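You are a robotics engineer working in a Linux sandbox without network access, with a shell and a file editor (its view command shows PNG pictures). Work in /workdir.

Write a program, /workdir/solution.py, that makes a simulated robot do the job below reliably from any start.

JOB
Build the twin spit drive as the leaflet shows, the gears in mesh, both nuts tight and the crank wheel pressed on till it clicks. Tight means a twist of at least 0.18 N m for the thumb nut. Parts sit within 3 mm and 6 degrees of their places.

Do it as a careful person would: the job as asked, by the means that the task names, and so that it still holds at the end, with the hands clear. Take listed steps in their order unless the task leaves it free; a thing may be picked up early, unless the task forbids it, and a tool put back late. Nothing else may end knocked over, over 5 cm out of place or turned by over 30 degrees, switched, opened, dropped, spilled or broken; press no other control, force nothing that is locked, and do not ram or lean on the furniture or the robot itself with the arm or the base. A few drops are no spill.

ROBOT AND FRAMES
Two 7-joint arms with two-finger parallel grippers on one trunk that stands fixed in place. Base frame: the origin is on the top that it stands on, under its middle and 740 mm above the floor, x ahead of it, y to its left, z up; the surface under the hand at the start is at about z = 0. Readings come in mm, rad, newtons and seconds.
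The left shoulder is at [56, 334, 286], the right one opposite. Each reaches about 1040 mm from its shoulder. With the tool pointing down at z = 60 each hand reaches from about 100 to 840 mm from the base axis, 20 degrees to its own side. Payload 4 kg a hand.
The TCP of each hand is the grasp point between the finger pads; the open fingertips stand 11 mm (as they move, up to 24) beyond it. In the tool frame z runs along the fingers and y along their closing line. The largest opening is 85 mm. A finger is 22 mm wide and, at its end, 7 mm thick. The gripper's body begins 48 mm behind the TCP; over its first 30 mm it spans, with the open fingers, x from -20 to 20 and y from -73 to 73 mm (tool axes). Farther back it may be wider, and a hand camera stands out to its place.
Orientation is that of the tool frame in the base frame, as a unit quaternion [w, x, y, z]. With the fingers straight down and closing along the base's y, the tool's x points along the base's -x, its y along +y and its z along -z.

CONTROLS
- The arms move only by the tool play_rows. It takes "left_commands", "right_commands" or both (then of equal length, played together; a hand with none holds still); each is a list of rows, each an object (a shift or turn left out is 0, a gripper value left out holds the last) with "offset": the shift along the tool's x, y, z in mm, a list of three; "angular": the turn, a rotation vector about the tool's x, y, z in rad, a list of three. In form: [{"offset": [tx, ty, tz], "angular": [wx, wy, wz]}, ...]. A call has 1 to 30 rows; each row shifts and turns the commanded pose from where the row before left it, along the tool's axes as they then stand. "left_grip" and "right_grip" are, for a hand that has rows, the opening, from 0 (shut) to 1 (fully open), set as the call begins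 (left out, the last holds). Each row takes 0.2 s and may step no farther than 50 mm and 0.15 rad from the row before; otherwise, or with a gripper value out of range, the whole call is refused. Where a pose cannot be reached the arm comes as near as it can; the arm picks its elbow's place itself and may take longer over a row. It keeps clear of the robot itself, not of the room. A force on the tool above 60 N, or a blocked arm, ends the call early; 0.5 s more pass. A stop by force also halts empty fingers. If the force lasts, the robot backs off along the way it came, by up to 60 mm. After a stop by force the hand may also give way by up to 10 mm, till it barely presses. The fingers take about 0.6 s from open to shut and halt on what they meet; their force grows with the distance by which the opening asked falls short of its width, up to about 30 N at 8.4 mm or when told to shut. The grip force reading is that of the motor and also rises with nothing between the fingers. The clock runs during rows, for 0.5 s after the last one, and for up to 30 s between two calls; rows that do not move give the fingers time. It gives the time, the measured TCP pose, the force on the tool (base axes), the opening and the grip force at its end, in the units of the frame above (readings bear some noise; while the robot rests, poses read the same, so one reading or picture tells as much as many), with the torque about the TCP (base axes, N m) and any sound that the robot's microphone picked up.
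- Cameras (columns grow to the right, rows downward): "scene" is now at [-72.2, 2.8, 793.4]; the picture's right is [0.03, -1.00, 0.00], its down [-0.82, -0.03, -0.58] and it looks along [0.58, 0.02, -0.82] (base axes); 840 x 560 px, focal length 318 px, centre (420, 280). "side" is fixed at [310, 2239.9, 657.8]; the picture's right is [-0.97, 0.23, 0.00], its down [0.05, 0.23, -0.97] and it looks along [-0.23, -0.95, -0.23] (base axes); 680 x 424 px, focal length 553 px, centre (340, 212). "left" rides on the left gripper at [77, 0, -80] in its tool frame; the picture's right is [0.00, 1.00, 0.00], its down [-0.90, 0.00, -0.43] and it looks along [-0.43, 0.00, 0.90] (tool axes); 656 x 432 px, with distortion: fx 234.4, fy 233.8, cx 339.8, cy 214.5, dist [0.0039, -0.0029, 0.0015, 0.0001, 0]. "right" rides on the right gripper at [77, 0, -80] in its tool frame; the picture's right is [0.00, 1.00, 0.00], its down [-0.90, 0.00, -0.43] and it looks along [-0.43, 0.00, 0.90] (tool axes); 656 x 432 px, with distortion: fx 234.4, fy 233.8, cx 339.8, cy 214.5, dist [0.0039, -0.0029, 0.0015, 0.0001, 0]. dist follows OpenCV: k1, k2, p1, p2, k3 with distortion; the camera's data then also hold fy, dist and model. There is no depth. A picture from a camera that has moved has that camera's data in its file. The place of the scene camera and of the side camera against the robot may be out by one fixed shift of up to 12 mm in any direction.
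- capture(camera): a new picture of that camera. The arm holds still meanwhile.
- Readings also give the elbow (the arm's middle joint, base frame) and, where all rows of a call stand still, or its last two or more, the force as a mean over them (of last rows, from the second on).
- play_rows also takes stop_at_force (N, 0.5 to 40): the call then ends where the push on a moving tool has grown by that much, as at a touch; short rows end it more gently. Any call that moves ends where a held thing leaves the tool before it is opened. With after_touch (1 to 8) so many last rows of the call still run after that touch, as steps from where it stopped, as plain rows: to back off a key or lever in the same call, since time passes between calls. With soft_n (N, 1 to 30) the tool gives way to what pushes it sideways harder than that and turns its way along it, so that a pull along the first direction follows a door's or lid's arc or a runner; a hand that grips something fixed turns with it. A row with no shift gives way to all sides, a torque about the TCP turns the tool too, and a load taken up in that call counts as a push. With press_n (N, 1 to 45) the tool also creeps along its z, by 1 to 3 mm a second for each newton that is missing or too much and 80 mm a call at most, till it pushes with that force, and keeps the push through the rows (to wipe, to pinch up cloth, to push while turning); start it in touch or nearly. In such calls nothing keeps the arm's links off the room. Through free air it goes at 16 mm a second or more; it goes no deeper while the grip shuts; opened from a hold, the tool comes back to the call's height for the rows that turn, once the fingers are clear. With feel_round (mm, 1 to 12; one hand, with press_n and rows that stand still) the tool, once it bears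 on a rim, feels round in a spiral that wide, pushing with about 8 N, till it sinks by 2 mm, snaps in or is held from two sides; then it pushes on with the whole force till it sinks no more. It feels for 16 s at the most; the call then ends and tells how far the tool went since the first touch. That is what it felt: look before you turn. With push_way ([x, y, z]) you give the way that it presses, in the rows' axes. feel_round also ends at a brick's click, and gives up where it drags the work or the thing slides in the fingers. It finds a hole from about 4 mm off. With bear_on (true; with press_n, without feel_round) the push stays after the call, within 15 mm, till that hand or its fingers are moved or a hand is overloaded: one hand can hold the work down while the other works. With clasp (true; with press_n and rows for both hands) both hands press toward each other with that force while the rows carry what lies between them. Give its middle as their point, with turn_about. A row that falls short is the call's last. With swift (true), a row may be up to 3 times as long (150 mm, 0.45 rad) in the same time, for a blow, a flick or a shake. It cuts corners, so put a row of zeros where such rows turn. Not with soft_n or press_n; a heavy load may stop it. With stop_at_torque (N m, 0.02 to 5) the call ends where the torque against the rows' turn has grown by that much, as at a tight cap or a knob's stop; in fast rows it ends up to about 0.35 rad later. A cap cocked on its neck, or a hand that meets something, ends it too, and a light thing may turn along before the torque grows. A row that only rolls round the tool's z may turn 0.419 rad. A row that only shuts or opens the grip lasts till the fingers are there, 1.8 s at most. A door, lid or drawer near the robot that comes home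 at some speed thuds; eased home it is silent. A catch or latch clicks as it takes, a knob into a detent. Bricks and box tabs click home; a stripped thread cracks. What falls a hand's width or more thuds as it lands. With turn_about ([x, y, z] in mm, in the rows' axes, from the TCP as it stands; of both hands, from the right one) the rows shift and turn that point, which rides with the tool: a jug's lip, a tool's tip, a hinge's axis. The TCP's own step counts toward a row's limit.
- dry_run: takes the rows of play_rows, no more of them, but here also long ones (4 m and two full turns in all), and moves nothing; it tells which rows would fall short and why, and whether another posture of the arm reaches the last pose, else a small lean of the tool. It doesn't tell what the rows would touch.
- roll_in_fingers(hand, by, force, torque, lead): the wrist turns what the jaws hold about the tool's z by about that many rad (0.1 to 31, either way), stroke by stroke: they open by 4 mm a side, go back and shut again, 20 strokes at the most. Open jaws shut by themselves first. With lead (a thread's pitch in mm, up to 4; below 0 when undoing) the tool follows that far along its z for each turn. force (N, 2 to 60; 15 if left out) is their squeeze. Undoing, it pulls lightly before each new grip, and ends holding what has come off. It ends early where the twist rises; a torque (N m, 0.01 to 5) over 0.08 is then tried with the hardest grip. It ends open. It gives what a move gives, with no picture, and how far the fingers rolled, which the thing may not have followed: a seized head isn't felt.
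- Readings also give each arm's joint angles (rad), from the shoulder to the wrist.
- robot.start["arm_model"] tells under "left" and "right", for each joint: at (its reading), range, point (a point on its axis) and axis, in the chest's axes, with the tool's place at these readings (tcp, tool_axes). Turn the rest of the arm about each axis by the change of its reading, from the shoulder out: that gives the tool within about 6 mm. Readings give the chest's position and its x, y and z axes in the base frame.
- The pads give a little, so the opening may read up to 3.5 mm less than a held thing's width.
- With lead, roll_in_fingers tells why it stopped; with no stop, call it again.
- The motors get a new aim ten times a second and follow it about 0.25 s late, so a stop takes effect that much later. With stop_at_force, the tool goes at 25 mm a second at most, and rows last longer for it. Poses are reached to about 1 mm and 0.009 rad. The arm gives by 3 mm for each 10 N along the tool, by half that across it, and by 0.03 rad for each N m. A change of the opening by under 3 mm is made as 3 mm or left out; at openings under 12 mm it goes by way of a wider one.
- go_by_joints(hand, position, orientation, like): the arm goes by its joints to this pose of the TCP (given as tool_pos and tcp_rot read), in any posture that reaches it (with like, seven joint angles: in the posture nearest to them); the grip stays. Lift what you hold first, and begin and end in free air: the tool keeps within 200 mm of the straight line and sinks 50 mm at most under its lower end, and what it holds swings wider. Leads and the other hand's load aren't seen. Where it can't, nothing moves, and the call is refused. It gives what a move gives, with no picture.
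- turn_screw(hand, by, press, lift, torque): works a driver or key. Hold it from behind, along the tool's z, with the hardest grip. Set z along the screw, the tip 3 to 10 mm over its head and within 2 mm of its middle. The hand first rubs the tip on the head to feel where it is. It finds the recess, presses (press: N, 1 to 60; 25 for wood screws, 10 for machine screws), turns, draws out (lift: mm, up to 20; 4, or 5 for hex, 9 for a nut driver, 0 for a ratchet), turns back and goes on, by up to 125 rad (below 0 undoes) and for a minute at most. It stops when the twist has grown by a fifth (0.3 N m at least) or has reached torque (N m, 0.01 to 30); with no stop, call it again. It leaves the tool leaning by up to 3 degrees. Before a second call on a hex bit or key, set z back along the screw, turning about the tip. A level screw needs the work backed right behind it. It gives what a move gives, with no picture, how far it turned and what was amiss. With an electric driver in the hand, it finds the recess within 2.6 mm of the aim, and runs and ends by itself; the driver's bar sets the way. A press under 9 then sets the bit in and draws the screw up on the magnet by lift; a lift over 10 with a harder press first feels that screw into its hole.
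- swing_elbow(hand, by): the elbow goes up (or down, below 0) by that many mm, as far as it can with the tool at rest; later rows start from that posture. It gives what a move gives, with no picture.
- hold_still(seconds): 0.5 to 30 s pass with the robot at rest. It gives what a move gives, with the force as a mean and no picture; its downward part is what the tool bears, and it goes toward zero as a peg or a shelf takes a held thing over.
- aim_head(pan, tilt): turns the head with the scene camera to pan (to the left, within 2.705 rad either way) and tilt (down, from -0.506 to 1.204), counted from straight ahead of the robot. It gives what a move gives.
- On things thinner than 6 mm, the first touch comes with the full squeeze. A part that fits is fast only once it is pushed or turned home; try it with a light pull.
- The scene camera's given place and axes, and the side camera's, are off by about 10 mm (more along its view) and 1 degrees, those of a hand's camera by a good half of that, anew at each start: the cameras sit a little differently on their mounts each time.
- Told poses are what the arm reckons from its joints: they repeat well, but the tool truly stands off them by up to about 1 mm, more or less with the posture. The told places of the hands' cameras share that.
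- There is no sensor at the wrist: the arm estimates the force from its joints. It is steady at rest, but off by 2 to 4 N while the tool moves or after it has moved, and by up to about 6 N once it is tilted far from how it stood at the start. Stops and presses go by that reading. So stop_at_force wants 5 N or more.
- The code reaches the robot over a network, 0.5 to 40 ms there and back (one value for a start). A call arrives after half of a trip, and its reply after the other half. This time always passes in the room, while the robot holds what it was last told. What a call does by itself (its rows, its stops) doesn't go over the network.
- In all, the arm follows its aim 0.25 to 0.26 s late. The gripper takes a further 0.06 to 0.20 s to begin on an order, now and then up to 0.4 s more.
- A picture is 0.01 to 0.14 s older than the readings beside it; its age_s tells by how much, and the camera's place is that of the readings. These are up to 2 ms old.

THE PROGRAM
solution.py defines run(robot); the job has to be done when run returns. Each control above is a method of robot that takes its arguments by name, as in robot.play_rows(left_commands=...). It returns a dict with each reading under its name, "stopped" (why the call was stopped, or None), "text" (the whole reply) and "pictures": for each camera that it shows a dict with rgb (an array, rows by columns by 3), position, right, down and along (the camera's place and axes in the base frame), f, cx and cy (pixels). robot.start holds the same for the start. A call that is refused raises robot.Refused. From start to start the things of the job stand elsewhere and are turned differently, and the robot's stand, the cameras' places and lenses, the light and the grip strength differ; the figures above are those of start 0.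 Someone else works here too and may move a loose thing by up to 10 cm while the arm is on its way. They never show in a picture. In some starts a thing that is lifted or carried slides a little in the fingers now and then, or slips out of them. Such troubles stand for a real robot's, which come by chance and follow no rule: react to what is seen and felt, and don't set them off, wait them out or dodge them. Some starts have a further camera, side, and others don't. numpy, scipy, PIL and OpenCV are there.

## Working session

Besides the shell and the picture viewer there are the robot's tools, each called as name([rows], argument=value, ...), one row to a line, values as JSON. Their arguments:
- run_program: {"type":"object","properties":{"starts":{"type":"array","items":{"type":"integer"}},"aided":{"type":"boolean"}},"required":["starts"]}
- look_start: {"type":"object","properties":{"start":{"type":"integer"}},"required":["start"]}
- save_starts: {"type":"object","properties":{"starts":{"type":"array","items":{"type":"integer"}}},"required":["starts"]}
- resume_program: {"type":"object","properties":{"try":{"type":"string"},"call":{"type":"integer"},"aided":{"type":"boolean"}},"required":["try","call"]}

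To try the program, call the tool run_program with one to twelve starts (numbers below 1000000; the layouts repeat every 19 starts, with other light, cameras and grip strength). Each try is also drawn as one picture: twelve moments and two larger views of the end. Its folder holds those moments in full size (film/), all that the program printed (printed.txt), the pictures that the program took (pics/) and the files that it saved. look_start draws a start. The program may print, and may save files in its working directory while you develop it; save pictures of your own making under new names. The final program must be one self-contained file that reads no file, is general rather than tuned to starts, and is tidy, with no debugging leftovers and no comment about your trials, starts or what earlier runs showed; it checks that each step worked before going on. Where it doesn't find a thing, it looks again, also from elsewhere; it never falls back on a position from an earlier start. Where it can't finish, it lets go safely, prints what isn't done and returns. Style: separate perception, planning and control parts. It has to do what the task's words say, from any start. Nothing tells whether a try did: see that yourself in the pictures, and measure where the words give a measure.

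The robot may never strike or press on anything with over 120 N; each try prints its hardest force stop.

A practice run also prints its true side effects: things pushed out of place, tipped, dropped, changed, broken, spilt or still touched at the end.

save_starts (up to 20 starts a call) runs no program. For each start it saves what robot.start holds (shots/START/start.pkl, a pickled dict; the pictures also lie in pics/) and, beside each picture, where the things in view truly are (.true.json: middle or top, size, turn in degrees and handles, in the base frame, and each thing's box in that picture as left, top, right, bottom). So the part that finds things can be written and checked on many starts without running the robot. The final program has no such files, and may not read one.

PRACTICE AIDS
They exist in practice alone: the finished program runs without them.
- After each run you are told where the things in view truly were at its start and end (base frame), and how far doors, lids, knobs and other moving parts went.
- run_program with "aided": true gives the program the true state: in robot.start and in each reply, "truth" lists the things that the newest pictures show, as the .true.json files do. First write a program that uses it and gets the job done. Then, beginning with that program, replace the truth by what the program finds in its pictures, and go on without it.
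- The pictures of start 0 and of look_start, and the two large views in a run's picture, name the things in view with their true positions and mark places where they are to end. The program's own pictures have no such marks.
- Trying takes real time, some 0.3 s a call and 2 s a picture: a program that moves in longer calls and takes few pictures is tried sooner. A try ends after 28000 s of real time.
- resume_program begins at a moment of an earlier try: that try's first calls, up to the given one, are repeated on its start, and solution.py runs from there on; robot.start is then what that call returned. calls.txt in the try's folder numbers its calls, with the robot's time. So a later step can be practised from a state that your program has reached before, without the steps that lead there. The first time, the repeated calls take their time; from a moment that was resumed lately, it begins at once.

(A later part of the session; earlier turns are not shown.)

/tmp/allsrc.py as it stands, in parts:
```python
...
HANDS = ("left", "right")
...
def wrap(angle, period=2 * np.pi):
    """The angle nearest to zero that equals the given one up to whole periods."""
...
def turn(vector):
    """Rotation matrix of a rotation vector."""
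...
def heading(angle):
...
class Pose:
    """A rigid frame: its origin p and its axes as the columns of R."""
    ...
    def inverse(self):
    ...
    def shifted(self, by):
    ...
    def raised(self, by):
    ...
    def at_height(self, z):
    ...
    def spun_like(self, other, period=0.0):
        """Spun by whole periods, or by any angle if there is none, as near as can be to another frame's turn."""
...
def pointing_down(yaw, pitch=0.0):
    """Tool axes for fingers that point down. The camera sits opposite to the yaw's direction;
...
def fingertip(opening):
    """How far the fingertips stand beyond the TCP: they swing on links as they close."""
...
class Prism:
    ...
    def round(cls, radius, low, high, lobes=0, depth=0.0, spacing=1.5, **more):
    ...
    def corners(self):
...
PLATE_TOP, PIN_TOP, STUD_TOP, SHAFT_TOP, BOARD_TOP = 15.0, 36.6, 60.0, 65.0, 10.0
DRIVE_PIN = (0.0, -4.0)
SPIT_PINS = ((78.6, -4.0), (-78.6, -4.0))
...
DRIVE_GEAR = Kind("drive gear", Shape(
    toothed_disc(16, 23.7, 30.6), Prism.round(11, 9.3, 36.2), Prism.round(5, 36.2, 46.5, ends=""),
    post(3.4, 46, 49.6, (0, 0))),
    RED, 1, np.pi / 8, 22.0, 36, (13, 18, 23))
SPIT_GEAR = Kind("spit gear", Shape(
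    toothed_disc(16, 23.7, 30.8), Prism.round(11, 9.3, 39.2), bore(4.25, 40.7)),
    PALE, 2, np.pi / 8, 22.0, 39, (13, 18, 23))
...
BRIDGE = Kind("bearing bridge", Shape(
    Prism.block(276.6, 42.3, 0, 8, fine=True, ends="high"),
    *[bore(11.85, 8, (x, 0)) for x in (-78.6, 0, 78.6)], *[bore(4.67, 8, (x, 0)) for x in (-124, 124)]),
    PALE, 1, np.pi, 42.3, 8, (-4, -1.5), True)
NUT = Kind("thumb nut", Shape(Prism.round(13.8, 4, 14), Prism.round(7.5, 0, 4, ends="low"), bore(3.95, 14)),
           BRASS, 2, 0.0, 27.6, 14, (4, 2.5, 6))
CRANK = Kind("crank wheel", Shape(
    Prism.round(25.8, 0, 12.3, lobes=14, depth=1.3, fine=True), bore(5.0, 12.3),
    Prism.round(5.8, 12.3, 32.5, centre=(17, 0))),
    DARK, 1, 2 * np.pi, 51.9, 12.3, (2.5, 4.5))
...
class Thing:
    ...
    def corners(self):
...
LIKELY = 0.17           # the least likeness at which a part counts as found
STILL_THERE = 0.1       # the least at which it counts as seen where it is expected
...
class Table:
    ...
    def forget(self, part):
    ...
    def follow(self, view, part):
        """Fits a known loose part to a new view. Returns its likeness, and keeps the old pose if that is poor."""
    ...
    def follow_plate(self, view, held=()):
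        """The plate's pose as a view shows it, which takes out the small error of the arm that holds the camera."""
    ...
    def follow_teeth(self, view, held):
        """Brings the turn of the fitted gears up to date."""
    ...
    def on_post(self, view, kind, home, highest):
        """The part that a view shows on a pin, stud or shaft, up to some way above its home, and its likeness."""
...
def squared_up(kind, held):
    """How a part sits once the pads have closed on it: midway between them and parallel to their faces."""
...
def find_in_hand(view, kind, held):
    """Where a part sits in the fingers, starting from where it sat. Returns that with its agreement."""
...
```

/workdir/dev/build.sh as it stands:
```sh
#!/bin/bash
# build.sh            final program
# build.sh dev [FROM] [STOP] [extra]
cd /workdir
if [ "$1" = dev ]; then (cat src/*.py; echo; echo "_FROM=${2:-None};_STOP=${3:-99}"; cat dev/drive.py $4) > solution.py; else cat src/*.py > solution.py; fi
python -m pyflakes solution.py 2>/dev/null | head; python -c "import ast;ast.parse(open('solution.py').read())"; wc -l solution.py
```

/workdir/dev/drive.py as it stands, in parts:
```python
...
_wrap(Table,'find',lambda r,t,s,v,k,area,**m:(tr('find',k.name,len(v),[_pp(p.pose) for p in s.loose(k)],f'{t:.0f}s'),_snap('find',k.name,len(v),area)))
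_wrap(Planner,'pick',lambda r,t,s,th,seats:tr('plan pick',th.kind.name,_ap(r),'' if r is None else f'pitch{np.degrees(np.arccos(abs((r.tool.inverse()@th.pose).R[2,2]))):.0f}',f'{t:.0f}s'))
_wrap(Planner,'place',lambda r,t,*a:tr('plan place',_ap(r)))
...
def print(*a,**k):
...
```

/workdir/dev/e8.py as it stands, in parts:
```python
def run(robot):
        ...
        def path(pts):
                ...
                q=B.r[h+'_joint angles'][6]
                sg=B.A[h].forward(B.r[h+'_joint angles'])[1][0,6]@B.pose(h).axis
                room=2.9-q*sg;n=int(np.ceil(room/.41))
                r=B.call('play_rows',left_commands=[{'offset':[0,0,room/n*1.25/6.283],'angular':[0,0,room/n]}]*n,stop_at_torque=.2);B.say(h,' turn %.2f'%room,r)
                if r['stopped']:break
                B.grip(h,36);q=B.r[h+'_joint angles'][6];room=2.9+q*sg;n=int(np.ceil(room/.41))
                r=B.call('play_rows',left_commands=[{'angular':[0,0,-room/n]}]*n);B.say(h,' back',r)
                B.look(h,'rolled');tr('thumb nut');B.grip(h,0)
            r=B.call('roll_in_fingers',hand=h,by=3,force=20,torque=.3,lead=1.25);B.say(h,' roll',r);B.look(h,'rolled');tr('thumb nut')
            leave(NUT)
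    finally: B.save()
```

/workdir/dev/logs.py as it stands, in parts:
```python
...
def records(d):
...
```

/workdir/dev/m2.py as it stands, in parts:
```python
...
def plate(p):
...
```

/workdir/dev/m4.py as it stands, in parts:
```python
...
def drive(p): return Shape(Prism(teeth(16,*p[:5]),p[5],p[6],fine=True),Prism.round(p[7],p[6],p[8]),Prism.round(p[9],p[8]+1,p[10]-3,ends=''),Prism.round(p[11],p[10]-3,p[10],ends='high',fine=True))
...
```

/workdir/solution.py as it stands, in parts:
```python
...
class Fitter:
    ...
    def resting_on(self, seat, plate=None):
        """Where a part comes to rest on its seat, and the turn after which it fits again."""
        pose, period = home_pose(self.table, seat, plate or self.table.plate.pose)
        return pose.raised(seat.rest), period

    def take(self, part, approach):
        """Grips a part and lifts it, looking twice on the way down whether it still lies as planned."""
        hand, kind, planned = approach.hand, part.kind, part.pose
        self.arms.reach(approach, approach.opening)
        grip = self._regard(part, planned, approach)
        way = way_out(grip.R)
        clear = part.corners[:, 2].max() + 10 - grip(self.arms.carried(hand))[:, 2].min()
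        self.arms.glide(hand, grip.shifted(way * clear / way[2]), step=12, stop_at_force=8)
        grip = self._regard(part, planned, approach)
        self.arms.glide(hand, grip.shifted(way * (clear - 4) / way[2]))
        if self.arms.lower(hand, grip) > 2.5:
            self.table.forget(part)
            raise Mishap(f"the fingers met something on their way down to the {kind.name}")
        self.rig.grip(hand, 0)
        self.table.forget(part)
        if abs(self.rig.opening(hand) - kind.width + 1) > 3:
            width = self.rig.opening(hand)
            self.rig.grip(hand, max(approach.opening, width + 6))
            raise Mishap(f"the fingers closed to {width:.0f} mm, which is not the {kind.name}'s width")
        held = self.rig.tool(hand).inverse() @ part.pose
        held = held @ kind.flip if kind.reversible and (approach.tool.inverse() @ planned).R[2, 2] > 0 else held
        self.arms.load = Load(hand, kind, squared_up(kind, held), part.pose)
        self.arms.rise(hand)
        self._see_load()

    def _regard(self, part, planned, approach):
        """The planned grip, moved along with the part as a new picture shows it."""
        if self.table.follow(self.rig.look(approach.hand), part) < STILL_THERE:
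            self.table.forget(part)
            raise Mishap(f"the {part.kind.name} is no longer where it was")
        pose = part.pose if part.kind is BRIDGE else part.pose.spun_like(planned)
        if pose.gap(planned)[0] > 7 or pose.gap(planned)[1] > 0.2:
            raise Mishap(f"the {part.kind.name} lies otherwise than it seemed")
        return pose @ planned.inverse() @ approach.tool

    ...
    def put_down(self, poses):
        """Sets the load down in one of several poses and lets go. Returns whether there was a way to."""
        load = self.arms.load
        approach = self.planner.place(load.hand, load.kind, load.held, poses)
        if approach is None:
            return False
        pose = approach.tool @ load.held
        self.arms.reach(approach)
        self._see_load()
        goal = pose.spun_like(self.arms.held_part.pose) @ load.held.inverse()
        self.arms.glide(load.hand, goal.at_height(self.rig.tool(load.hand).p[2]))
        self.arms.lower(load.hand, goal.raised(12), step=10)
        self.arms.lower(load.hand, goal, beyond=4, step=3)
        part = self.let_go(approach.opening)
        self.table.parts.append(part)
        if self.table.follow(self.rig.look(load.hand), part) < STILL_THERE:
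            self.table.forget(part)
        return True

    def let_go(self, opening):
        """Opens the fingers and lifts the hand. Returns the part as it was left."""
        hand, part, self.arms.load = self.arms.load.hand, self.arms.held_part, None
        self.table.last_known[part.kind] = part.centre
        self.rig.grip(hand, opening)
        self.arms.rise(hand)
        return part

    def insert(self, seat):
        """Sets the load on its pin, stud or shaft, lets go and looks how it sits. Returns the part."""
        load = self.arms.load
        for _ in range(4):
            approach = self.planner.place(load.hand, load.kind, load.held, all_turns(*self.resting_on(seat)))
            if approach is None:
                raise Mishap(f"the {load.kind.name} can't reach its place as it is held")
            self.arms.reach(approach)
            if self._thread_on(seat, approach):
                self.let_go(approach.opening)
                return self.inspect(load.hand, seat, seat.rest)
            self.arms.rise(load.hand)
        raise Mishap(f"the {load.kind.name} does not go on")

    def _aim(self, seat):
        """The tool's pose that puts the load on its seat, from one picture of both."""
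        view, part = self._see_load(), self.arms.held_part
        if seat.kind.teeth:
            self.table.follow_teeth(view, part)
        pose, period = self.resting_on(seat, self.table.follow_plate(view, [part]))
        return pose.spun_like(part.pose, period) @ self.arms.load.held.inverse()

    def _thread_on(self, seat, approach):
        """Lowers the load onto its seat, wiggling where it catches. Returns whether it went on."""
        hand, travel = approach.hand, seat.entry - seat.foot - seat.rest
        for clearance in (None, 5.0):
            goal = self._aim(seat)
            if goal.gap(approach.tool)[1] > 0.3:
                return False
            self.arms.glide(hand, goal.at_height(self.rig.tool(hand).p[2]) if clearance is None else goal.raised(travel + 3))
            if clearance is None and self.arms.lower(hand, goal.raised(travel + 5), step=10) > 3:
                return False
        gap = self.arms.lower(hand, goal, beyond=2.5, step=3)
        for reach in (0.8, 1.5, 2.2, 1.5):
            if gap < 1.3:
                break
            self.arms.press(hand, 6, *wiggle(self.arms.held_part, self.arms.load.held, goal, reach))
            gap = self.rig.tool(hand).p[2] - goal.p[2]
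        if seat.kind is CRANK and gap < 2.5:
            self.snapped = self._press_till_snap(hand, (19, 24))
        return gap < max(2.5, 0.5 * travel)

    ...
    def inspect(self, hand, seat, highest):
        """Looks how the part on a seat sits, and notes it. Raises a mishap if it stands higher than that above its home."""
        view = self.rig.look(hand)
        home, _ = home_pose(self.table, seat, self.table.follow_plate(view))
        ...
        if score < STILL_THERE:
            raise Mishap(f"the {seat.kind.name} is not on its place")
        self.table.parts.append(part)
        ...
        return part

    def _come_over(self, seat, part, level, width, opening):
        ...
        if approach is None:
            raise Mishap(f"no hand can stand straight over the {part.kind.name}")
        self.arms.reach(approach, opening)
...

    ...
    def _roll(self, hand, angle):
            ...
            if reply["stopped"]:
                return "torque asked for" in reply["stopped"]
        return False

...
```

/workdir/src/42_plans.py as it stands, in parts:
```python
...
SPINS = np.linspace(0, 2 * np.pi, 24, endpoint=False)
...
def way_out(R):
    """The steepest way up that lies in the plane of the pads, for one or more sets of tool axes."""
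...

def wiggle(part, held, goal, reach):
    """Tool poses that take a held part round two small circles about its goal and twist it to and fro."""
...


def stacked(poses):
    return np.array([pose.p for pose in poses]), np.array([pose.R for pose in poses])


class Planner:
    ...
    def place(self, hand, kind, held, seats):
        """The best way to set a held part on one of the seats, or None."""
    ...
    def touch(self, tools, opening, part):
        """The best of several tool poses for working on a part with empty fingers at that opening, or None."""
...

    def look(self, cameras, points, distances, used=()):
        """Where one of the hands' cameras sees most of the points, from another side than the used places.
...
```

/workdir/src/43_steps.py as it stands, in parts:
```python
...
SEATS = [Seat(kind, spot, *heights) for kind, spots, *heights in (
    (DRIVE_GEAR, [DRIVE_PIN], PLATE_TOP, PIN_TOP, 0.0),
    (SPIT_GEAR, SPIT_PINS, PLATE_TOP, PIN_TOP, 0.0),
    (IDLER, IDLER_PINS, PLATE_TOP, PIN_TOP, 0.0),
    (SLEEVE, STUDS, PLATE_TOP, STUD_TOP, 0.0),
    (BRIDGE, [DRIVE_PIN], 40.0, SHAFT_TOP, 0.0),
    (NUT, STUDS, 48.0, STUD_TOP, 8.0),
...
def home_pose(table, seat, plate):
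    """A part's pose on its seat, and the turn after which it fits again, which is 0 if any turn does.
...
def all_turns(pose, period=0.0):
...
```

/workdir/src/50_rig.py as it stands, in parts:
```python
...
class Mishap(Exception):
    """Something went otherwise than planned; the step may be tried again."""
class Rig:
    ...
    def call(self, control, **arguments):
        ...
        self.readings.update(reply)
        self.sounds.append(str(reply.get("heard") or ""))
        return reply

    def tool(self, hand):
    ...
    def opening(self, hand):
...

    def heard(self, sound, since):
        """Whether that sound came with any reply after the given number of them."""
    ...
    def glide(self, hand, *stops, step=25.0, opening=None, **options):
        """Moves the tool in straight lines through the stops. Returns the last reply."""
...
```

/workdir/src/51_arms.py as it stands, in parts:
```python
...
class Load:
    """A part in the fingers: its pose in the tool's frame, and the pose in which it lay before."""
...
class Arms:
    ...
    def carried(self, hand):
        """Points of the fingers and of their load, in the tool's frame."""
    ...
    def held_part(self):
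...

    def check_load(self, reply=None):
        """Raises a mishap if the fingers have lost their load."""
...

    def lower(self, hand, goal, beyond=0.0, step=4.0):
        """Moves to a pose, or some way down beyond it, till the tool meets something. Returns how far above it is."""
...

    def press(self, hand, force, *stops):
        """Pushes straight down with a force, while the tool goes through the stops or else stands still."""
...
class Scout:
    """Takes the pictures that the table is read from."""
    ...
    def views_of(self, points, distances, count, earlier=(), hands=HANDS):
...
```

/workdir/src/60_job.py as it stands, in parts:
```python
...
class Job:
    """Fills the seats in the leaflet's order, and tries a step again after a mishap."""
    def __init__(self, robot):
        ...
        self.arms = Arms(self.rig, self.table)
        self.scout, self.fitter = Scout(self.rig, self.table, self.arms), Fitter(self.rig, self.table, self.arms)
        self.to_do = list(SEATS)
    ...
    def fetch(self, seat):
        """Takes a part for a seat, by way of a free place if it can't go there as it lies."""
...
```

```bash
cd /workdir; python - <<'EOF'
p='src/43_steps.py';s=open(p).read()
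s=s.replace('''    (DRIVE_GEAR, [DRIVE_PIN], PLATE_TOP, PIN_TOP, 0.0),
    (SPIT_GEAR, SPIT_PINS, PLATE_TOP, PIN_TOP, 0.0),''','''    (DRIVE_GEAR, [DRIVE_PIN], PLATE_TOP + 0.5, PIN_TOP, 0.0),
    (SPIT_GEAR, SPIT_PINS, PLATE_TOP + 0.8, PIN_TOP, 0.0),''')
s=s.replace("(BRIDGE, [DRIVE_PIN], 40.0,","(BRIDGE, [DRIVE_PIN], 40.3,")
open(p,'w').write(s)
p='src/42_plans.py';s=open(p).read()
i=s.index("def wiggle(");j=s.index("def stacked(")
s=s[:i]+'''def wiggle(kind, tool, held, reach):
    """Tool poses that take a held part round two small circles, twist it to and fro, and bring it back."""
    centre = (tool @ held).p
    twist = 0.11 * kind.period * reach if kind.teeth else reach / 110 * (kind is BRIDGE)
    turns = [(reach * heading(angle), turn(Z * twist * np.sin(1.5 * angle))) for angle in np.arange(24) * np.pi / 6]
    return [Pose(centre + shift + R @ (tool.p - centre), R @ tool.R) for shift, R in turns] + [tool] * 4


'''+s[j:]
open(p,'w').write(s)
p='src/51_arms.py';s=open(p).read()
i=s.index("    def lower(");j=s.index("    def press(")
s=s[:i]+'''    def lower(self, hand, *stops, beyond=0.0, step=4.0):
        """Moves through the stops, and some way down beyond the last, till the tool meets something.
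        Returns how far above the last stop it then is."""
        self.glide(hand, *stops[:-1], stops[-1].raised(-beyond), step=step, stop_at_force=8)
        return self.rig.tool(hand).p[2] - stops[-1].p[2]

'''+s[j:]
s=s.replace("    def check_load(self, reply=None):","    def check_load(self):")
open(p,'w').write(s)
EOF
cat > src/52_fitter.py <<'EOF'
class Fitter:
    """Takes parts and sets them on their seats, and checks each of these."""

    def __init__(self, rig, table, arms, scout):
        self.rig, self.table, self.arms, self.scout, self.planner = rig, table, arms, scout, arms.planner

    def resting_on(self, seat, plate=None):
        """Where a part comes to rest on its seat, and the turn after which it fits again."""
        pose, period = home_pose(self.table, seat, plate or self.table.plate.pose)
        return pose.raised(seat.rest), period

    def take(self, part, approach):
        """Grips a part and lifts it, looking twice on the way down whether it still lies as planned."""
        hand, kind, planned = approach.hand, part.kind, part.pose
        self.arms.reach(approach, approach.opening)
        grip = self._regard(part, planned, approach)
        rise = way_out(grip.R) / way_out(grip.R)[2]
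        clear = part.corners[:, 2].max() + 10 - grip(self.arms.carried(hand))[:, 2].min()
        self.arms.lower(hand, grip.shifted(rise * clear), step=12)
        grip = self._regard(part, planned, approach)
        self.table.forget(part)
        if self.arms.lower(hand, grip.shifted(rise * (clear - 6)), grip) > 2.5:
            raise Mishap(f"the fingers met something on their way down to the {kind.name}")
        self.rig.grip(hand, 0)
        width = self.rig.opening(hand)
        if abs(width - kind.width + 1) > 3:
            self.rig.grip(hand, max(approach.opening, width + 6))
            raise Mishap(f"the fingers closed to {width:.0f} mm, which is not the {kind.name}'s width")
        held = self.rig.tool(hand).inverse() @ part.pose
        held = held @ kind.flip if kind.reversible and (approach.tool.inverse() @ planned).R[2, 2] > 0 else held
        self.arms.load = Load(hand, kind, squared_up(kind, held), part.pose)
        self.arms.rise(hand)
        self._see_load()

    def _regard(self, part, planned, approach):
        """The planned grip, moved along with the part as a new picture shows it."""
        if self.table.follow(self.rig.look(approach.hand), part) < STILL_THERE:
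            self.table.forget(part)
            raise Mishap(f"the {part.kind.name} is no longer where it was")
        pose = part.pose if part.kind is BRIDGE else part.pose.spun_like(planned)
        if pose.gap(planned)[0] > 7 or pose.gap(planned)[1] > 0.2:
            raise Mishap(f"the {part.kind.name} lies otherwise than it seemed")
        if pose.gap(planned)[1] < 0.02 and part.kind is not BRIDGE:
            pose = Pose(pose.p, planned.R)
        return pose @ planned.inverse() @ approach.tool

    def _see_load(self):
        load = self.arms.load
        view = self.rig.look(load.hand)
        load.held, _ = find_in_hand(view, load.kind, load.held)
        return view

    def put_down(self, poses):
        """Sets the load down in one of several poses and lets go. Returns whether there was a way to."""
        load = self.arms.load
        approach = self.planner.place(load.hand, load.kind, load.held, poses)
        if approach is None:
            return False
        pose = approach.tool @ load.held
        self.arms.reach(approach)
        self._see_load()
        goal = pose.spun_like(self.arms.held_part.pose) @ load.held.inverse()
        self.arms.lower(load.hand, goal.at_height(approach.hover.p[2]), goal.raised(12), step=10)
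        self.arms.lower(load.hand, goal, beyond=4, step=3)
        part = self.let_go(approach.opening)
        self.table.parts.append(part)
        if self.table.follow(self.rig.look(load.hand), part) < STILL_THERE:
            self.table.forget(part)
        return True

    def let_go(self, opening):
        """Opens the fingers and lifts the hand. Returns the part as it was left."""
        hand, part, self.arms.load = self.arms.load.hand, self.arms.held_part, None
        self.table.last_known[part.kind] = part.centre
        self.rig.grip(hand, opening)
        self.arms.rise(hand)
        return part

    def insert(self, seat):
        """Sets the load on its pin, stud or shaft, lets go and looks how it sits. Returns the part."""
        load = self.arms.load
        for _ in range(4):
            approach = self.planner.place(load.hand, load.kind, load.held, all_turns(*self.resting_on(seat)))
            if approach is None:
                raise Mishap(f"the {load.kind.name} can't reach its place as it is held")
            self.arms.reach(approach)
            if self._thread_on(seat, approach):
                self.let_go(approach.opening)
                return self.inspect(load.hand, seat)
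            self.arms.rise(load.hand)
        raise Mishap(f"the {load.kind.name} does not go on")

    def _aim(self, seat):
        """The tool's pose that puts the load on its seat, from one picture of both."""
        view, part = self._see_load(), self.arms.held_part
        if seat.kind.teeth:
            self.table.follow_teeth(view, part)
        pose, period = self.resting_on(seat, self.table.follow_plate(view, [part]))
        return pose.spun_like(part.pose, period) @ self.arms.load.held.inverse()

    def _thread_on(self, seat, approach):
        """Lowers the load onto its seat, wiggling where it catches. Returns whether it went on."""
        hand, travel = approach.hand, seat.entry - seat.foot - seat.rest
        goal = self._aim(seat)
        if goal.gap(approach.tool)[1] > 0.3:
            return False
        if self.arms.lower(hand, goal.at_height(approach.hover.p[2] - 3), goal.raised(travel + 7), step=10) > 3:
            return False
        goal = self._aim(seat)
        gap = self.arms.lower(hand, goal.raised(travel + 3), goal, beyond=2.5, step=3)
        for reach in (1.0, 1.8, 2.5, 1.5):
            if gap < 2.0:
                break
            self.arms.press(hand, 6, *wiggle(seat.kind, self.rig.tool(hand), self.arms.load.held, reach))
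            gap, before = self.rig.tool(hand).p[2] - goal.p[2], gap
            if gap < 3.0 and before - gap < 0.4:
                break
        if seat.kind is CRANK and gap < 3.0:
            self.press_till_snap(hand, (19, 24))
        return gap < max(3.0, 0.5 * travel)

    def press_till_snap(self, hand, forces):
        for force in forces:
            if not self.clicked:
                self.arms.press(hand, force)

    @property
    def clicked(self):
        """Whether the crank wheel has snapped onto the shaft."""
        return any("snap" in sound and abs(height - SHAFT_TOP) < 40 for sound, height in self.rig.sounds)

    def inspect(self, hand, seat):
        """Notes the part that sits on a seat. If the hand's picture leaves a doubt, others are taken."""
        views, sightings = [self.rig.look(hand)], []
        while True:
            home, _ = home_pose(self.table, seat, self.table.follow_plate(views[-1]))
            part, score = self.table.on_post(views[-1], seat.kind, home, seat.entry - seat.foot + 4)
            rise = part.pose.p[2] - home.p[2]
            part.fitted = rise < seat.rest + 2.5 and part.pose.tilt < 0.09
            if part.fitted:
                part.pose = Pose(home.p + Z * max(rise, 0), turn(Z * part.pose.yaw))
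            sightings.append((score * (1.5 if part.fitted else 1), part))
            if (part.fitted and score > LIKELY) or len(views) == 3:
                break
            self.table.parts.append(part)
            count, views = len(views), self.scout.views_of(part.corners[::4], (150, 180, 220), 1, views)
            self.table.parts.remove(part)
            if len(views) == count:
                break
        score, part = max(sightings, key=lambda sighting: sighting[0])
        if score < STILL_THERE:
            raise Mishap(f"the {seat.kind.name} is not on its place")
        self.table.parts.append(part)
        if not part.fitted:
            raise Mishap(f"the {seat.kind.name} has not gone down to its place")
        return part


TIGHT = 0.25            # N m asked of each nut
THREAD_PITCH = 1.25
ROLL_OPENING = 41.0


class Finisher:
    """Screws the nuts down and presses the crank wheel home."""

    def __init__(self, rig, table, arms, fitter):
        self.rig, self.table, self.arms, self.fitter = rig, table, arms, fitter

    def _come_over(self, seat, part, level, width, opening):
        """Brings an empty hand straight over a part on its seat, for the fingertips to reach a level above its foot
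        when they stand at that width. Returns the hand and the tool's pose for that."""
        tip = Z * (level + fingertip(width))
        approach = self.arms.planner.touch([Pose(part.pose(tip), pointing_down(yaw)) for yaw in SPINS], opening, part)
        if approach is None:
            raise Mishap(f"no hand can stand straight over the {part.kind.name}")
        self.arms.reach(approach, opening)
        post = self.table.follow_plate(self.rig.look(approach.hand))([*seat.spot, 0])
        return approach.hand, Pose([*post[:2], part.pose(tip)[2]], approach.tool.R)

    def tighten(self, seat, nut):
        """Screws a nut down its stud till it bears on the bridge with the twist asked for."""
        hand, grip = self._come_over(seat, nut, 4.0, NUT.width, ROLL_OPENING)
        if self.arms.lower(hand, grip.raised(20), grip) > 2.5:
            raise Mishap("the fingers met something on their way down to the thumb nut")
        way = 2 * np.pi * (nut.pose.p[2] - seat.foot) / THREAD_PITCH
        rolled, tight = self._roll(hand, way + 12)
        return hand, rolled, tight

    def _roll(self, hand, angle, torque=TIGHT):
        """Turns the nut on by up to that angle. Returns how far it went, and whether the twist rose to the torque."""
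        rolled = 0.0
        for _ in range(8):
            reply = self.rig.call("roll_in_fingers", hand=hand, by=min(angle - rolled, 30), force=20, torque=torque,
                                  lead=THREAD_PITCH)
            rolled += reply["fingers rolled"]
            if reply["stopped"] or rolled > angle - 0.5:
                break
        return rolled, "torque asked for" in (reply["stopped"] or "")


EOF
cat > dev/x1.py <<'EOF'
def _b(job):
    rig=job.rig;F=Finisher(rig,job.table,job.arms,job.fitter)
    for seat in SEATS[5:9]:
        job.fetch(seat);part=job.fitter.insert(seat)
    hand,grip=F._come_over(seat,part,4.0,NUT.width,ROLL_OPENING)
    job.arms.lower(hand,grip.raised(20),grip)
    def yaw():
        r=rig.call('capture',camera=hand);return [(t['foot_top_z'][0],t['yaw']) for t in r['truth'] if t['name']=='thumb nut' and t['centre'][2]>40]
    M=lambda:rig.readings[hand+'_moment'][2]
    print('start',yaw(),F._roll(hand,50,.08),yaw())
    def ramp_up(n,d):
        m0=M();rig.grip(hand,0);out=[f'open {m0} shut {M()} f{rig.readings[hand+"_finger_force"]}'];y0=rig.tool(hand).yaw
        for i in range(n):
            rig.call('play_rows',**{hand+'_commands':[{'angular':[0,0,d/2]}]*2+[{}]*2})
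            out.append(f'{np.degrees(wrap(rig.tool(hand).yaw-y0)):.0f}/{yaw()[0][1]:.0f}:{M()}')
        rig.grip(hand,41);out.append(f'open {M()}');print(*out,yaw())
    for t in(.12,.16,.2,.25,.25,.3):
        print(t,F._roll(hand,1.5,t),yaw())
        if t in(.12,.25): ramp_up(2,.02)
    ramp_up(10,.04)
    for t in(.35,.45,.6):
        print(t,F._roll(hand,1.5,t),yaw(),[s for s in rig.sounds if s[0]])
    ramp_up(12,-.04)
Job.build=_b
EOF
python - <<'EOF'
p='/workdir/src/50_rig.py';s=open(p).read()
s=s.replace('''        self.sounds.append(str(reply.get("heard") or ""))
''','''        if reply.get("heard"):
            self.sounds.append((str(reply["heard"]), min(self.tool(hand).p[2] for hand in HANDS)))
''')
i=s.index("    def heard(");j=s.index("    def look(")
s=s[:i]+s[j:]
open(p,'w').write(s)
p='/workdir/src/60_job.py';s=open(p).read()
s=s.replace("        self.scout, self.fitter = Scout(self.rig, self.table, self.arms), Fitter(self.rig, self.table, self.arms)","        self.scout = Scout(self.rig, self.table, self.arms)\n        self.fitter = Fitter(self.rig, self.table, self.arms, self.scout)")
open(p,'w').write(s)
p='/workdir/dev/drive.py';s=open(p).read()
s=s.replace("np.arccos(abs((r.tool.inverse()@th.pose).R[2,2]))","np.arccos(min(1,abs((r.tool.inverse()@th.pose).R[2,2])))")
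open(p,'w').write(s)
EOF
dev/build.sh dev None 99 dev/x1.py; (sleep 120; top -b -n 2 -d 5 | tail -25 > /tmp/top.txt) > /dev/null 2>&1 &
```

```text
2245 solution.py
```

run_program(starts=[4,8], aided=true)

```text
start 4: the program ran to its end; ended at 609 s after 196 calls; force stops 0; side effects: none; picture: runs/014_start4/film.png
truly, at the start (base frame, mm): spit drive plate middle [505.0, 45.0, 30.0], turned 165.0 degrees; spit gear middle [501.0, -378.0, 31.0], turned -9.0 degrees; idler gear middle [464.0, -265.0, 22.0], turned -53.0 degrees; drive gear middle [572.0, -271.0, 35.0], turned 83.0 degrees; idler gear middle [442.0, -158.0, 22.0], turned 17.0 degrees; spit gear middle [535.0, -152.0, 31.0], turned -10.0 degrees; spacer sleeve middle [506.0, 379.0, 23.0], turned -37.0 degrees; spacer sleeve middle [547.0, 493.0, 23.0], turned -40.0 degrees; bearing bridge middle [442.0, 416.0, 24.0], turned 75.0 degrees; thumb nut middle [563.0, 324.0, 17.0], turned 37.0 degrees; thumb nut middle [524.0, 255.0, 17.0], turned 61.0 degrees; crank wheel middle [606.0, 384.0, 24.0], turned -157.0 degrees; bridge board middle [498.0, 401.0, 10.0], turned 75.0 degrees; spit drive leaflet middle [185.0, 38.0, 133.0], turned 85.0 degrees; gear board middle [523.0, -265.0, 9.0], turned 83.0 degrees
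truly, at the end (base frame, mm): spit drive plate middle [505.0, 45.0, 30.0], turned 165.0 degrees; spit gear middle [501.0, -378.0, 31.0], turned -9.0 degrees; idler gear middle [464.0, -265.0, 22.0], turned -53.0 degrees; drive gear middle [572.0, -271.0, 35.0], turned 83.0 degrees; idler gear middle [442.0, -158.0, 22.0], turned 17.0 degrees; spit gear middle [535.0, -152.0, 31.0], turned -10.0 degrees; spacer sleeve middle [387.0, 81.0, 28.0], turned -87.0 degrees; spacer sleeve middle [625.0, 17.0, 28.0], turned -84.0 degrees; bearing bridge middle [506.0, 48.0, 44.0], turned -15.0 degrees; thumb nut middle [563.0, 324.0, 17.0], turned 37.0 degrees; thumb nut middle [386.0, 81.0, 55.0], turned -5.0 degrees; crank wheel middle [649.0, 345.0, 17.0], turned -159.0 degrees; green t-shirt middle [359.0, -583.0, 32.0], its own corners (two of the hem, then the upper outer ends) [[355.0, -504.0, 1.0], [363.0, -576.0, 1.0], [261.0, -632.0, 1.0], [436.0, -528.0, 1.0]], the middle of its top edge [337.0, -667.0, 5.0], 20% lying open; bridge board middle [498.0, 401.0, 10.0], turned 75.0 degrees
105 start [(56.0, 37.0)] (37.63, True) [(48.0, 16.0)]
107 0.12 (0.035, True) [(48.0, 2.0)]
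114 open 0.13 shut 0.2 f33.8 -1/1:0.27 -2/1:0.28 open 0.12 [(48.0, 1.0)]
116 0.16 (0.017, True) [(48.0, -1.0)]
118 0.2 (0.0, True) [(48.0, -1.0)]
120 0.25 (0.017, True) [(48.0, -2.0)]
127 open 0.01 shut 0.06 f33.4 -1/-2:0.26 -2/-2:0.48 open 0.16 [(48.0, -2.0)]
129 0.25 (0.0, True) [(48.0, -3.0)]
136 open -0.02 shut 0.06 f33.9 -1/-3:0.43 -2/-3:0.45 open 0.04 [(48.0, -3.0)]
138 0.3 (1.501, False) [(48.0, -5.0)]
161 open 0.05 shut 0.0 f33.9 -2/-4:-0.03 -4/-4:0.07 -6/-5:0.13 -8/-5:0.4 -10/-5:0.19 -13/-5:0.44 -15/-6:0.42 -18/-6:0.21 -20/-6:0.03 -22/-6:0.04 open 0.0 [(48.0, -6.0)]
163 0.35 (0.297, True) [(48.0, -6.0)] []
165 0.45 (1.257, True) [(48.0, -7.0)] []
167 0.6 (1.501, False) [(48.0, -7.0)] []
194 open 0.11 shut 0.02 f34.0 2/-7:-0.14 4/-7:-0.13 7/-6:-0.24 9/-6:-0.26 11/-6:-0.1 14/-6:0.01 16/-5:0.02 18/-5:-0.19 21/-5:-0.05 23/-5:-0.05 26/-5:0.01 28/-5:0.09 open -0.06 [(48.0, -5.0)]
196 Not done: drive gear, spit gear, spit gear, idler gear, idler gear, spacer sleeve, spacer sleeve, bearing bridge, thumb nut, thumb nut, crank wheel.
196 real 725 cpu 57 sim 609.5

start 8: the program ran to its end; ended at 564 s after 194 calls; force stops 0; side effects: none; picture: runs/014_start8/film.png
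truly, at the start (base frame, mm): spit drive plate middle [492.0, -13.0, 30.0], turned 164.0 degrees; spit gear middle [564.0, -441.0, 28.0], turned -168.0 degrees; idler gear middle [358.0, -352.0, 20.0], turned 178.0 degrees; drive gear middle [385.0, -224.0, 35.0], turned -31.0 degrees; idler gear middle [415.0, -430.0, 22.0], turned -78.0 degrees; spit gear middle [479.0, -280.0, 31.0], turned 178.0 degrees; spacer sleeve middle [521.0, 408.0, 23.0], turned 98.0 degrees; spacer sleeve middle [450.0, 387.0, 23.0], turned -15.0 degrees; bearing bridge middle [392.0, 276.0, 24.0], turned 99.0 degrees; thumb nut middle [512.0, 259.0, 17.0], turned 99.0 degrees; thumb nut middle [460.0, 186.0, 18.0], turned 126.0 degrees; crank wheel middle [477.0, 335.0, 27.0], turned 99.0 degrees; bridge board middle [449.0, 285.0, 10.0], turned 99.0 degrees; spit drive leaflet middle [174.0, 7.0, 133.0], turned 88.0 degrees; gear board middle [460.0, -312.0, 9.0], turned 90.0 degrees
truly, at the end (base frame, mm): spit drive plate middle [492.0, -13.0, 30.0], turned 164.0 degrees; spit gear middle [564.0, -441.0, 28.0], turned -168.0 degrees; idler gear middle [358.0, -352.0, 20.0], turned 178.0 degrees; drive gear middle [385.0, -224.0, 35.0], turned -31.0 degrees; idler gear middle [415.0, -430.0, 22.0], turned -78.0 degrees; spit gear middle [479.0, -280.0, 31.0], turned 178.0 degrees; spacer sleeve middle [613.0, -42.0, 28.0], turned -7.0 degrees; spacer sleeve middle [374.0, 25.0, 28.0], turned -21.0 degrees; bearing bridge middle [493.0, -9.0, 44.0], turned 164.0 degrees; thumb nut middle [373.0, 25.0, 55.0], turned 61.0 degrees; thumb nut middle [460.0, 186.0, 18.0], turned 126.0 degrees; crank wheel middle [477.0, 335.0, 27.0], turned 99.0 degrees; green t-shirt middle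 [309.0, -633.0, 32.0], its own corners (two of the hem, then the upper outer ends) [[305.0, -554.0, 1.0], [313.0, -626.0, 1.0], [211.0, -682.0, 1.0], [386.0, -578.0, 1.0]], the middle of its top edge [287.0, -717.0, 5.0], 20% lying open
103 start [(56.0, 83.0)] (37.246, True) [(48.0, 67.0)]
105 0.12 (0.017, True) [(48.0, 63.0)]
112 open -0.05 shut 0.04 f28.3 -1/62:0.27 -2/62:0.26 open -0.06 [(48.0, 62.0)]
114 0.16 (0.017, True) [(48.0, 61.0)]
116 0.2 (0.017, True) [(48.0, 61.0)]
118 0.25 (1.03, True) [(48.0, 57.0)]
125 open -0.21 shut -0.21 f28.2 -1/57:0.32 -2/56:0.35 open 0.05 [(48.0, 56.0)]
127 0.25 (0.017, True) [(48.0, 54.0)]
134 open 0.05 shut 0.18 f27.8 -0/54:0.52 -2/53:0.38 open 0.07 [(48.0, 53.0)]
136 0.3 (1.047, True) [(48.0, 53.0)]
159 open -0.02 shut 0.01 f27.6 -2/53:0.25 -4/52:0.31 -6/52:0.18 -9/52:0.07 -11/52:0.15 -13/52:0.11 -16/52:0.08 -18/52:0.06 -20/52:0.15 -23/52:0.14 open 0.07 [(48.0, 52.0)]
161 0.35 (0.035, True) [(48.0, 45.0)] []
163 0.45 (1.501, False) [(48.0, 45.0)] []
165 0.6 (1.501, False) [(48.0, 45.0)] []
192 open 0.09 shut 0.15 f28.3 2/45:-0.14 4/45:-0.1 7/45:0.03 9/45:0.08 11/46:0.17 13/48:0.06 16/50:-0.06 18/53:0.11 21/55:0.2 23/57:-0.07 25/59:0.05 27/61:0.04 open 0.0 [(48.0, 61.0)]
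194 Not done: drive gear, spit gear, spit gear, idler gear, idler gear, spacer sleeve, spacer sleeve, bearing bridge, thumb nut, thumb nut, crank wheel.
194 real 687 cpu 57 sim 564.5
```

```bash
cd /workdir; cat /tmp/top.txt | cut -c1-110 | head -16; dev/brief.sh runs/014_start* | cut -c1-600
```

```text
  356 root       0 -20       0      0      0 I   0.0   0.0   0:00.00 kworker/R+
  365 root      20   0       0      0      0 S   0.0   0.0   0:00.00 jbd2/vdb-8
  366 root       0 -20       0      0      0 I   0.0   0.0   0:00.00 kworker/R+
  369 root       0 -20       0      0      0 I   0.0   0.0   0:00.02 kworker/0+
  445 root      20   0    1392   1060    956 S   0.0   0.0   0:02.13 memfd:sea+
  446 agent     20   0    6132   5188   3788 S   0.0   0.1   0:00.26 bash
 1448 root      20   0       0      0      0 I   0.0   0.0   0:00.13 kworker/u+
 2779 root      20   0       0      0      0 I   0.0   0.0   0:00.07 kworker/u+
 3715 root      20   0       0      0      0 I   0.0   0.0   0:00.31 kworker/0+
 3722 root      20   0       0      0      0 I   0.0   0.0   0:00.03 kworker/u+
 3724 root      20   0       0      0      0 I   0.0   0.0   0:00.46 kworker/1+
 3727 root      20   0       0      0      0 I   0.0   0.0   0:00.00 kworker/1+
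 3728 root      20   0       0      0      0 I   0.0   0.0   0:00.00 kworker/0+
 3795 root      20   0       0      0      0 I   0.0   0.0   0:00.00 kworker/1+
 3865 agent     20   0    5872   2744   1604 S   0.0   0.1   0:00.00 bash
 3880 root      20   0       0      0      0 I   0.0   0.0   0:00.00 kworker/0+
runs/014_start4
 cal 0.72 cal 0.84 L0.55 L0.67 h.78(-1.6,+0.5,+0) h.72 h.66 P-1.2/.61 pick12 L0.58 L0.65 h.78(-1.5,+0.0,+0) place12 h.57 h.53 P0.2/.59 L0.76 L0.56 h.76 h.79 h.79 g5.3 W6 P-0.5/.72 L0.71 L0.59 h.68 h.72 h.73 g3.0 W6 P5.7/.44 R13.6 R15.7 R8.3! [105 start [(56.0, 37.0)] (37.63, True) [(48.0, 16.0)]] R0.0! [107 0.12 (0.035, True) [(48.0, 2.0)]] [114 open 0.13 shut 0.2 f33.8 -1/1:0.27 -2/1:0.28 open 0.12 [(48.0, 1] R0.0! [116 0.16 (0.017, True) [(48.0, -1.0)]] R0.0! [118 0.2 (0.0, True) [(48.0, -1.0)]] R0.0! [120 0.25 (0.017, True) [(48.0, -2.0)]] [127 open 0.01 shut 0.06 f33.4 -1/-2:0.26 -2/-2:0.4
runs/014_start8
 cal 0.8 cal 0.8 L0.64 L0.67 h.87 place1 h.92 h.91 P0.3/.54 L0.49 L0.54 h.61(-1.2,+0.1,-0) h.70 h.71 P-0.3/.55 L0.42 L0.28 h.74(-2.0,+2.0,+0) h.70 h.75 P-0.4/.70 L0.72 L0.66 h.75 h.70 h.70 P7.2/.51 R17.2 R15.7 R4.2! [103 start [(56.0, 83.0)] (37.246, True) [(48.0, 67.0)]] R0.0! [105 0.12 (0.017, True) [(48.0, 63.0)]] [112 open -0.05 shut 0.04 f28.3 -1/62:0.27 -2/62:0.26 open -0.06 [(48] R0.0! [114 0.16 (0.017, True) [(48.0, 61.0)]] R0.0! [116 0.2 (0.017, True) [(48.0, 61.0)]] R1.0! [118 0.25 (1.03, True) [(48.0, 57.0)]] [125 open -0.21 shut -0.21 f28.2 -1/57:0.32 -2/56:0.35 open 0.05 [(48] R0.
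```

```bash
cd /workdir; cat > dev/x1.py <<'EOF'
def _b(job):
    rig=job.rig;F=Finisher(rig,job.table,job.arms,job.fitter)
    for seat in SEATS[5:9]:
        job.fetch(seat);part=job.fitter.insert(seat)
    hand,grip=F._come_over(seat,part,4.0,NUT.width,ROLL_OPENING)
    job.arms.lower(hand,grip.raised(20),grip)
    def yaw():
        r=rig.call('capture',camera=hand);return [t['yaw'] for t in r['truth'] if t['name']=='thumb nut' and t['centre'][2]>40][0]
    M=lambda:rig.readings[hand+'_moment'][2]
    y00=yaw();ny=lambda:round(wrap(y00-yaw(),360))
    print('start',F._roll(hand,36,.08),ny())
    def ramp_up(n,d):
        m0=M();rig.grip(hand,0);out=[f'open {m0} shut {M()} f{rig.readings[hand+"_finger_force"]} w{rig.opening(hand)}'];y0=rig.tool(hand).yaw
        for i in range(n):
            rig.call('play_rows',**{hand+'_commands':[{'angular':[0,0,d]}]+[{}]})
            out.append(f'{-np.degrees(wrap(rig.tool(hand).yaw-y0)):.0f}/{ny()}:{M()}')
        rig.grip(hand,41);out.append(f'open {M()}');print(*out,ny())
    rig.call('play_rows',**{hand+'_commands':[{'angular':[0,0,-.4]}]*2})
    rig.grip(hand,0);rig.call('play_rows',**{hand+'_commands':[{'angular':[0,0,np.radians(-25-ny())/5]}]*5})
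    ramp_up(36,.05)
    for t in(.3,.3,1,1):
        print(t,F._roll(hand,1.5,t),ny(),[s for s in rig.sounds if s[0]])
Job.build=_b
EOF
dev/build.sh dev None 99 dev/x1.py; (sleep 120; top -b -n 2 -d 5 -o %CPU | grep -A8 "PID" | tail -9 > /tmp/top.txt) > /dev/null 2>&1 &
python - <<'EOF'
import sys;sys.path.insert(0,'/workdir/dev')
from logs import *
for d in ('013_start21','013_start25'):
    print(d,max(r[4].get('left_finger_force',0) for r in records('/workdir/runs/'+d) if r[0]=='call'))
print([(r[1],[(t['yaw']) for t in r[4]['truth'] if t['name']=='thumb nut' and t['centre'][2]>40]) for r in records('/workdir/runs/013_start25') if r[0]=='call' and r[2]=='capture' and r[1]>215])
EOF
```

```text
2244 solution.py
013_start21 36.3
013_start25 25.5
[(218, [-93.0]), (220, [-93.0]), (226, [-37.0]), (228, [-37.0]), (234, [-118.0]), (238, [-118.0]), (240, [-118.0]), (245, [-4.0, -118.0]), (247, [52.0, -118.0]), (250, [52.0, -118.0]), (255, [52.0, -118.0]), (257, [52.0, -118.0]), (263, [14.0, -117.0]), (265, [14.0, -117.0]), (271, [29.0, -117.0]), (274, [29.0, -117.0]), (276, [29.0, -117.0]), (281, [29.0, -117.0]), (283, [29.0, -117.0]), (286, [29.0, -117.0]), (292, [29.0, -117.0])]
```

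run_program(starts=[16,9], aided=true)

```text
start 16: the program ran to its end; ended at 498 s after 193 calls; force stops 0; side effects: none; picture: runs/015_start16/film.png
truly, at the start (base frame, mm): spit drive plate middle [488.0, 31.0, 30.0], turned -20.0 degrees; spit gear middle [529.0, -404.0, 31.0], turned 41.0 degrees; idler gear middle [366.0, -349.0, 23.0], turned -137.0 degrees; drive gear middle [476.0, -284.0, 35.0], turned 96.0 degrees; idler gear middle [356.0, -222.0, 22.0], turned -27.0 degrees; spit gear middle [466.0, -192.0, 31.0], turned 96.0 degrees; spacer sleeve middle [523.0, 184.0, 23.0], turned -116.0 degrees; spacer sleeve middle [472.0, 416.0, 23.0], turned 101.0 degrees; bearing bridge middle [443.0, 307.0, 24.0], turned 99.0 degrees; thumb nut middle [554.0, 362.0, 17.0], turned -35.0 degrees; thumb nut middle [546.0, 278.0, 17.0], turned 22.0 degrees; crank wheel middle [533.0, 437.0, 27.0], turned -53.0 degrees; bridge board middle [500.0, 316.0, 10.0], turned 99.0 degrees; gear board middle [427.0, -290.0, 9.0], turned 96.0 degrees; spit drive leaflet middle [180.0, 24.0, 133.0], turned 86.0 degrees
truly, at the end (base frame, mm): spit drive plate middle [488.0, 31.0, 30.0], turned -20.0 degrees; spit gear middle [529.0, -404.0, 31.0], turned 41.0 degrees; idler gear middle [366.0, -349.0, 23.0], turned -137.0 degrees; drive gear middle [476.0, -284.0, 35.0], turned 96.0 degrees; idler gear middle [356.0, -222.0, 22.0], turned -27.0 degrees; spit gear middle [466.0, -192.0, 31.0], turned 96.0 degrees; spacer sleeve middle [603.0, -15.0, 28.0], turned -109.0 degrees; spacer sleeve middle [371.0, 71.0, 28.0], turned 1.0 degrees; bearing bridge middle [487.0, 27.0, 44.0], turned 159.0 degrees; thumb nut middle [554.0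, 362.0, 17.0], turned -35.0 degrees; thumb nut middle [603.0, -16.0, 55.0], turned 6.0 degrees; crank wheel middle [533.0, 437.0, 27.0], turned -53.0 degrees; green t-shirt middle [309.0, -633.0, 32.0], its own corners (two of the hem, then the upper outer ends) [[305.0, -554.0, 1.0], [313.0, -626.0, 1.0], [211.0, -682.0, 1.0], [386.0, -578.0, 1.0]], the middle of its top edge [287.0, -717.0, 5.0], 20% lying open
103 start (36.007000000000005, False) -91
182 open 0.05 shut 0.02 f42.0 w27.7 3/-24:0.1 5/-21:0.18 9/-18:0.21 11/-15:0.21 14/-13:0.12 17/-10:0.09 20/-8:0.03 23/-5:0.06 26/-2:-0.03 29/0:0.04 31/0:-0.01 34/1:0.07 37/3:0.11 40/6:0.09 43/8:0.06 46/11:0.13 48/13:0.22 51/16:0.15 54/18:0.2 57/20:0.22 59/22:0.3 62/25:0.37 65/27:0.34 68/29:0.49 71/31:0.54 73/31:0.55 76/31:0.45 80/31:0.37 82/31:0.3 85/32:0.33 88/32:0.28 91/32:0.22 94/32:0.17 97/32:0.08 100/32:-0.12 102/32:0.24 open 0.06 32
184 0.3 (0.017, True) 32 []
186 0.3 (0.384, True) 32 []
188 1 (1.501, False) 33 []
190 1 (1.501, False) 33 []
193 Not done: drive gear, spit gear, spit gear, idler gear, idler gear, spacer sleeve, spacer sleeve, bearing bridge, thumb nut, thumb nut, crank wheel.
193 real 621 cpu 54 sim 498.3

start 9: the program ran to its end; ended at 535 s after 195 calls; force stops 0; side effects: none; picture: runs/015_start9/film.png
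truly, at the start (base frame, mm): spit drive plate middle [441.0, 84.0, 30.0], turned 175.0 degrees; spit gear middle [559.0, -438.0, 31.0], turned -176.0 degrees; idler gear middle [553.0, -185.0, 22.0], turned 169.0 degrees; drive gear middle [527.0, -312.0, 35.0], turned 89.0 degrees; idler gear middle [398.0, -349.0, 22.0], turned 153.0 degrees; spit gear middle [448.0, -427.0, 31.0], turned 94.0 degrees; spacer sleeve middle [443.0, 384.0, 23.0], turned 178.0 degrees; spacer sleeve middle [456.0, 350.0, 23.0], turned 33.0 degrees; bearing bridge middle [393.0, 311.0, 24.0], turned 91.0 degrees; thumb nut middle [479.0, 457.0, 11.0], turned -87.0 degrees; thumb nut middle [534.0, 276.0, 17.0], turned 116.0 degrees; crank wheel middle [514.0, 355.0, 27.0], turned -179.0 degrees; spit drive leaflet middle [170.0, 56.0, 133.0], turned 91.0 degrees; bridge board middle [451.0, 312.0, 10.0], turned 91.0 degrees; gear board middle [477.0, -312.0, 9.0], turned 89.0 degrees
truly, at the end (base frame, mm): spit drive plate middle [441.0, 84.0, 30.0], turned 175.0 degrees; spit gear middle [559.0, -438.0, 31.0], turned -176.0 degrees; idler gear middle [553.0, -185.0, 22.0], turned 169.0 degrees; drive gear middle [527.0, -312.0, 35.0], turned 89.0 degrees; idler gear middle [398.0, -349.0, 22.0], turned 153.0 degrees; spit gear middle [448.0, -427.0, 31.0], turned 94.0 degrees; spacer sleeve middle [318.0, 100.0, 28.0], turned 77.0 degrees; bearing bridge middle [441.0, 88.0, 44.0], turned -6.0 degrees; thumb nut middle [478.0, 457.0, 11.0], turned -88.0 degrees; thumb nut middle [318.0, 100.0, 55.0], turned 17.0 degrees; crank wheel middle [514.0, 355.0, 27.0], turned -179.0 degrees; green t-shirt middle [310.0, -633.0, 32.0], its own corners (two of the hem, then the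 upper outer ends) [[305.0, -554.0, 1.0], [314.0, -626.0, 1.0], [211.0, -682.0, 1.0], [386.0, -578.0, 1.0]], the middle of its top edge [287.0, -717.0, 5.0], 20% lying open
106 start (36.007, False) -103
185 open -0.06 shut -0.08 f41.1 w28.1 3/-22:-0.04 6/-19:0.08 9/-16:0.07 11/-14:0.11 14/-11:0.09 17/-8:0.08 20/-5:0.13 23/-2:0.09 25/0:0.06 28/3:0.11 31/6:0.07 34/9:0.03 37/12:0.05 40/15:0.03 42/17:-0.04 45/20:0.17 48/20:0.17 51/20:0.27 54/20:0.12 57/20:0.1 60/20:0.02 63/20:-0.17 65/21:0.19 68/22:0.24 71/24:0.29 74/26:0.43 76/28:0.47 79/30:0.53 82/31:0.47 85/31:0.41 88/32:0.5 91/32:0.53 94/32:0.31 97/32:0.34 100/32:0.08 103/32:0.11 open -0.04 32
187 0.3 (0.017, True) 32 []
189 0.3 (0.017, True) 32 []
191 1 (1.501, False) 33 []
193 1 (1.501, False) 33 []
195 Not done: drive gear, spit gear, spit gear, idler gear, idler gear, spacer sleeve, spacer sleeve, bearing bridge, thumb nut, thumb nut, crank wheel.
195 real 637 cpu 59 sim 534.8
```

```bash
cd /workdir; cat /tmp/top.txt | cut -c1-110 | head -16; dev/brief.sh runs/015_start* | cut -c1-300
```

```text
  PID USER      PR  NI    VIRT    RES    SHR S  %CPU  %MEM     TIME+ COMMAND
 4089 agent     20   0  832752 447156  57220 R  97.5  11.0   0:29.40 python3.13
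 4085 agent     20   0  574792 190500  57176 S  16.0   4.7   0:33.42 python3.13
  441 root      20   0   21668  16060   5640 S   0.8   0.4   1:01.60 python3.13
    1 root      10 -10   67688  15004   9960 S   0.2   0.4   0:31.74 process_a+
   15 root      20   0       0      0      0 I   0.2   0.0   0:01.77 rcu_preem+
   43 root      39  19       0      0      0 S   0.2   0.0   0:01.29 khugepaged
  677 root      20   0       0      0      0 I   0.2   0.0   0:27.82 kdamond.0
 1448 root      20   0       0      0      0 I   0.2   0.0   0:00.16 kworker/u+
runs/015_start16
 cal 0.64 cal 0.79 L0.58 L0.71 h.75 h.97 h.96 P-0.8/.45 L0.57 L0.56 h.49 h.97 h.97 P-0.3/.44 L0.48 L0.35 h.84(-1.1,+1.6,-0) h.75 h.78 P-0.4/.70 L0.71 L0.60 h.75 h.65 h.60 g2.4 W6 P6.8/.47 R16.5 R15.7 R3.7 [103 start (36.007000000000005, False) -91] [182 open 0.05 shut 0.02 f42.0 w27.7 3/-24:0.1 5/-2
runs/015_start9
 cal 0.76 cal 0.82 L0.52 L0.56 h.64 h.69 h.70 g30.5 W6 W6 P-0.9/.50 L0.59 L0.71 h.82(-1.5,+0.3,-0) h.85 h.83 P-0.7/.55 L0.48 L0.34 h.83(-3.2,+2.4,+0) place1 h.81 h.82 g8.9 W6 P-0.5/.65 pick19 L0.68 L0.64 h.80(-1.2,+0.6,+0) h.81 h.79 P6.9/.57 R16.2 R15.7 R4.0 [106 start (36.007, False) -103] [185 ope
```

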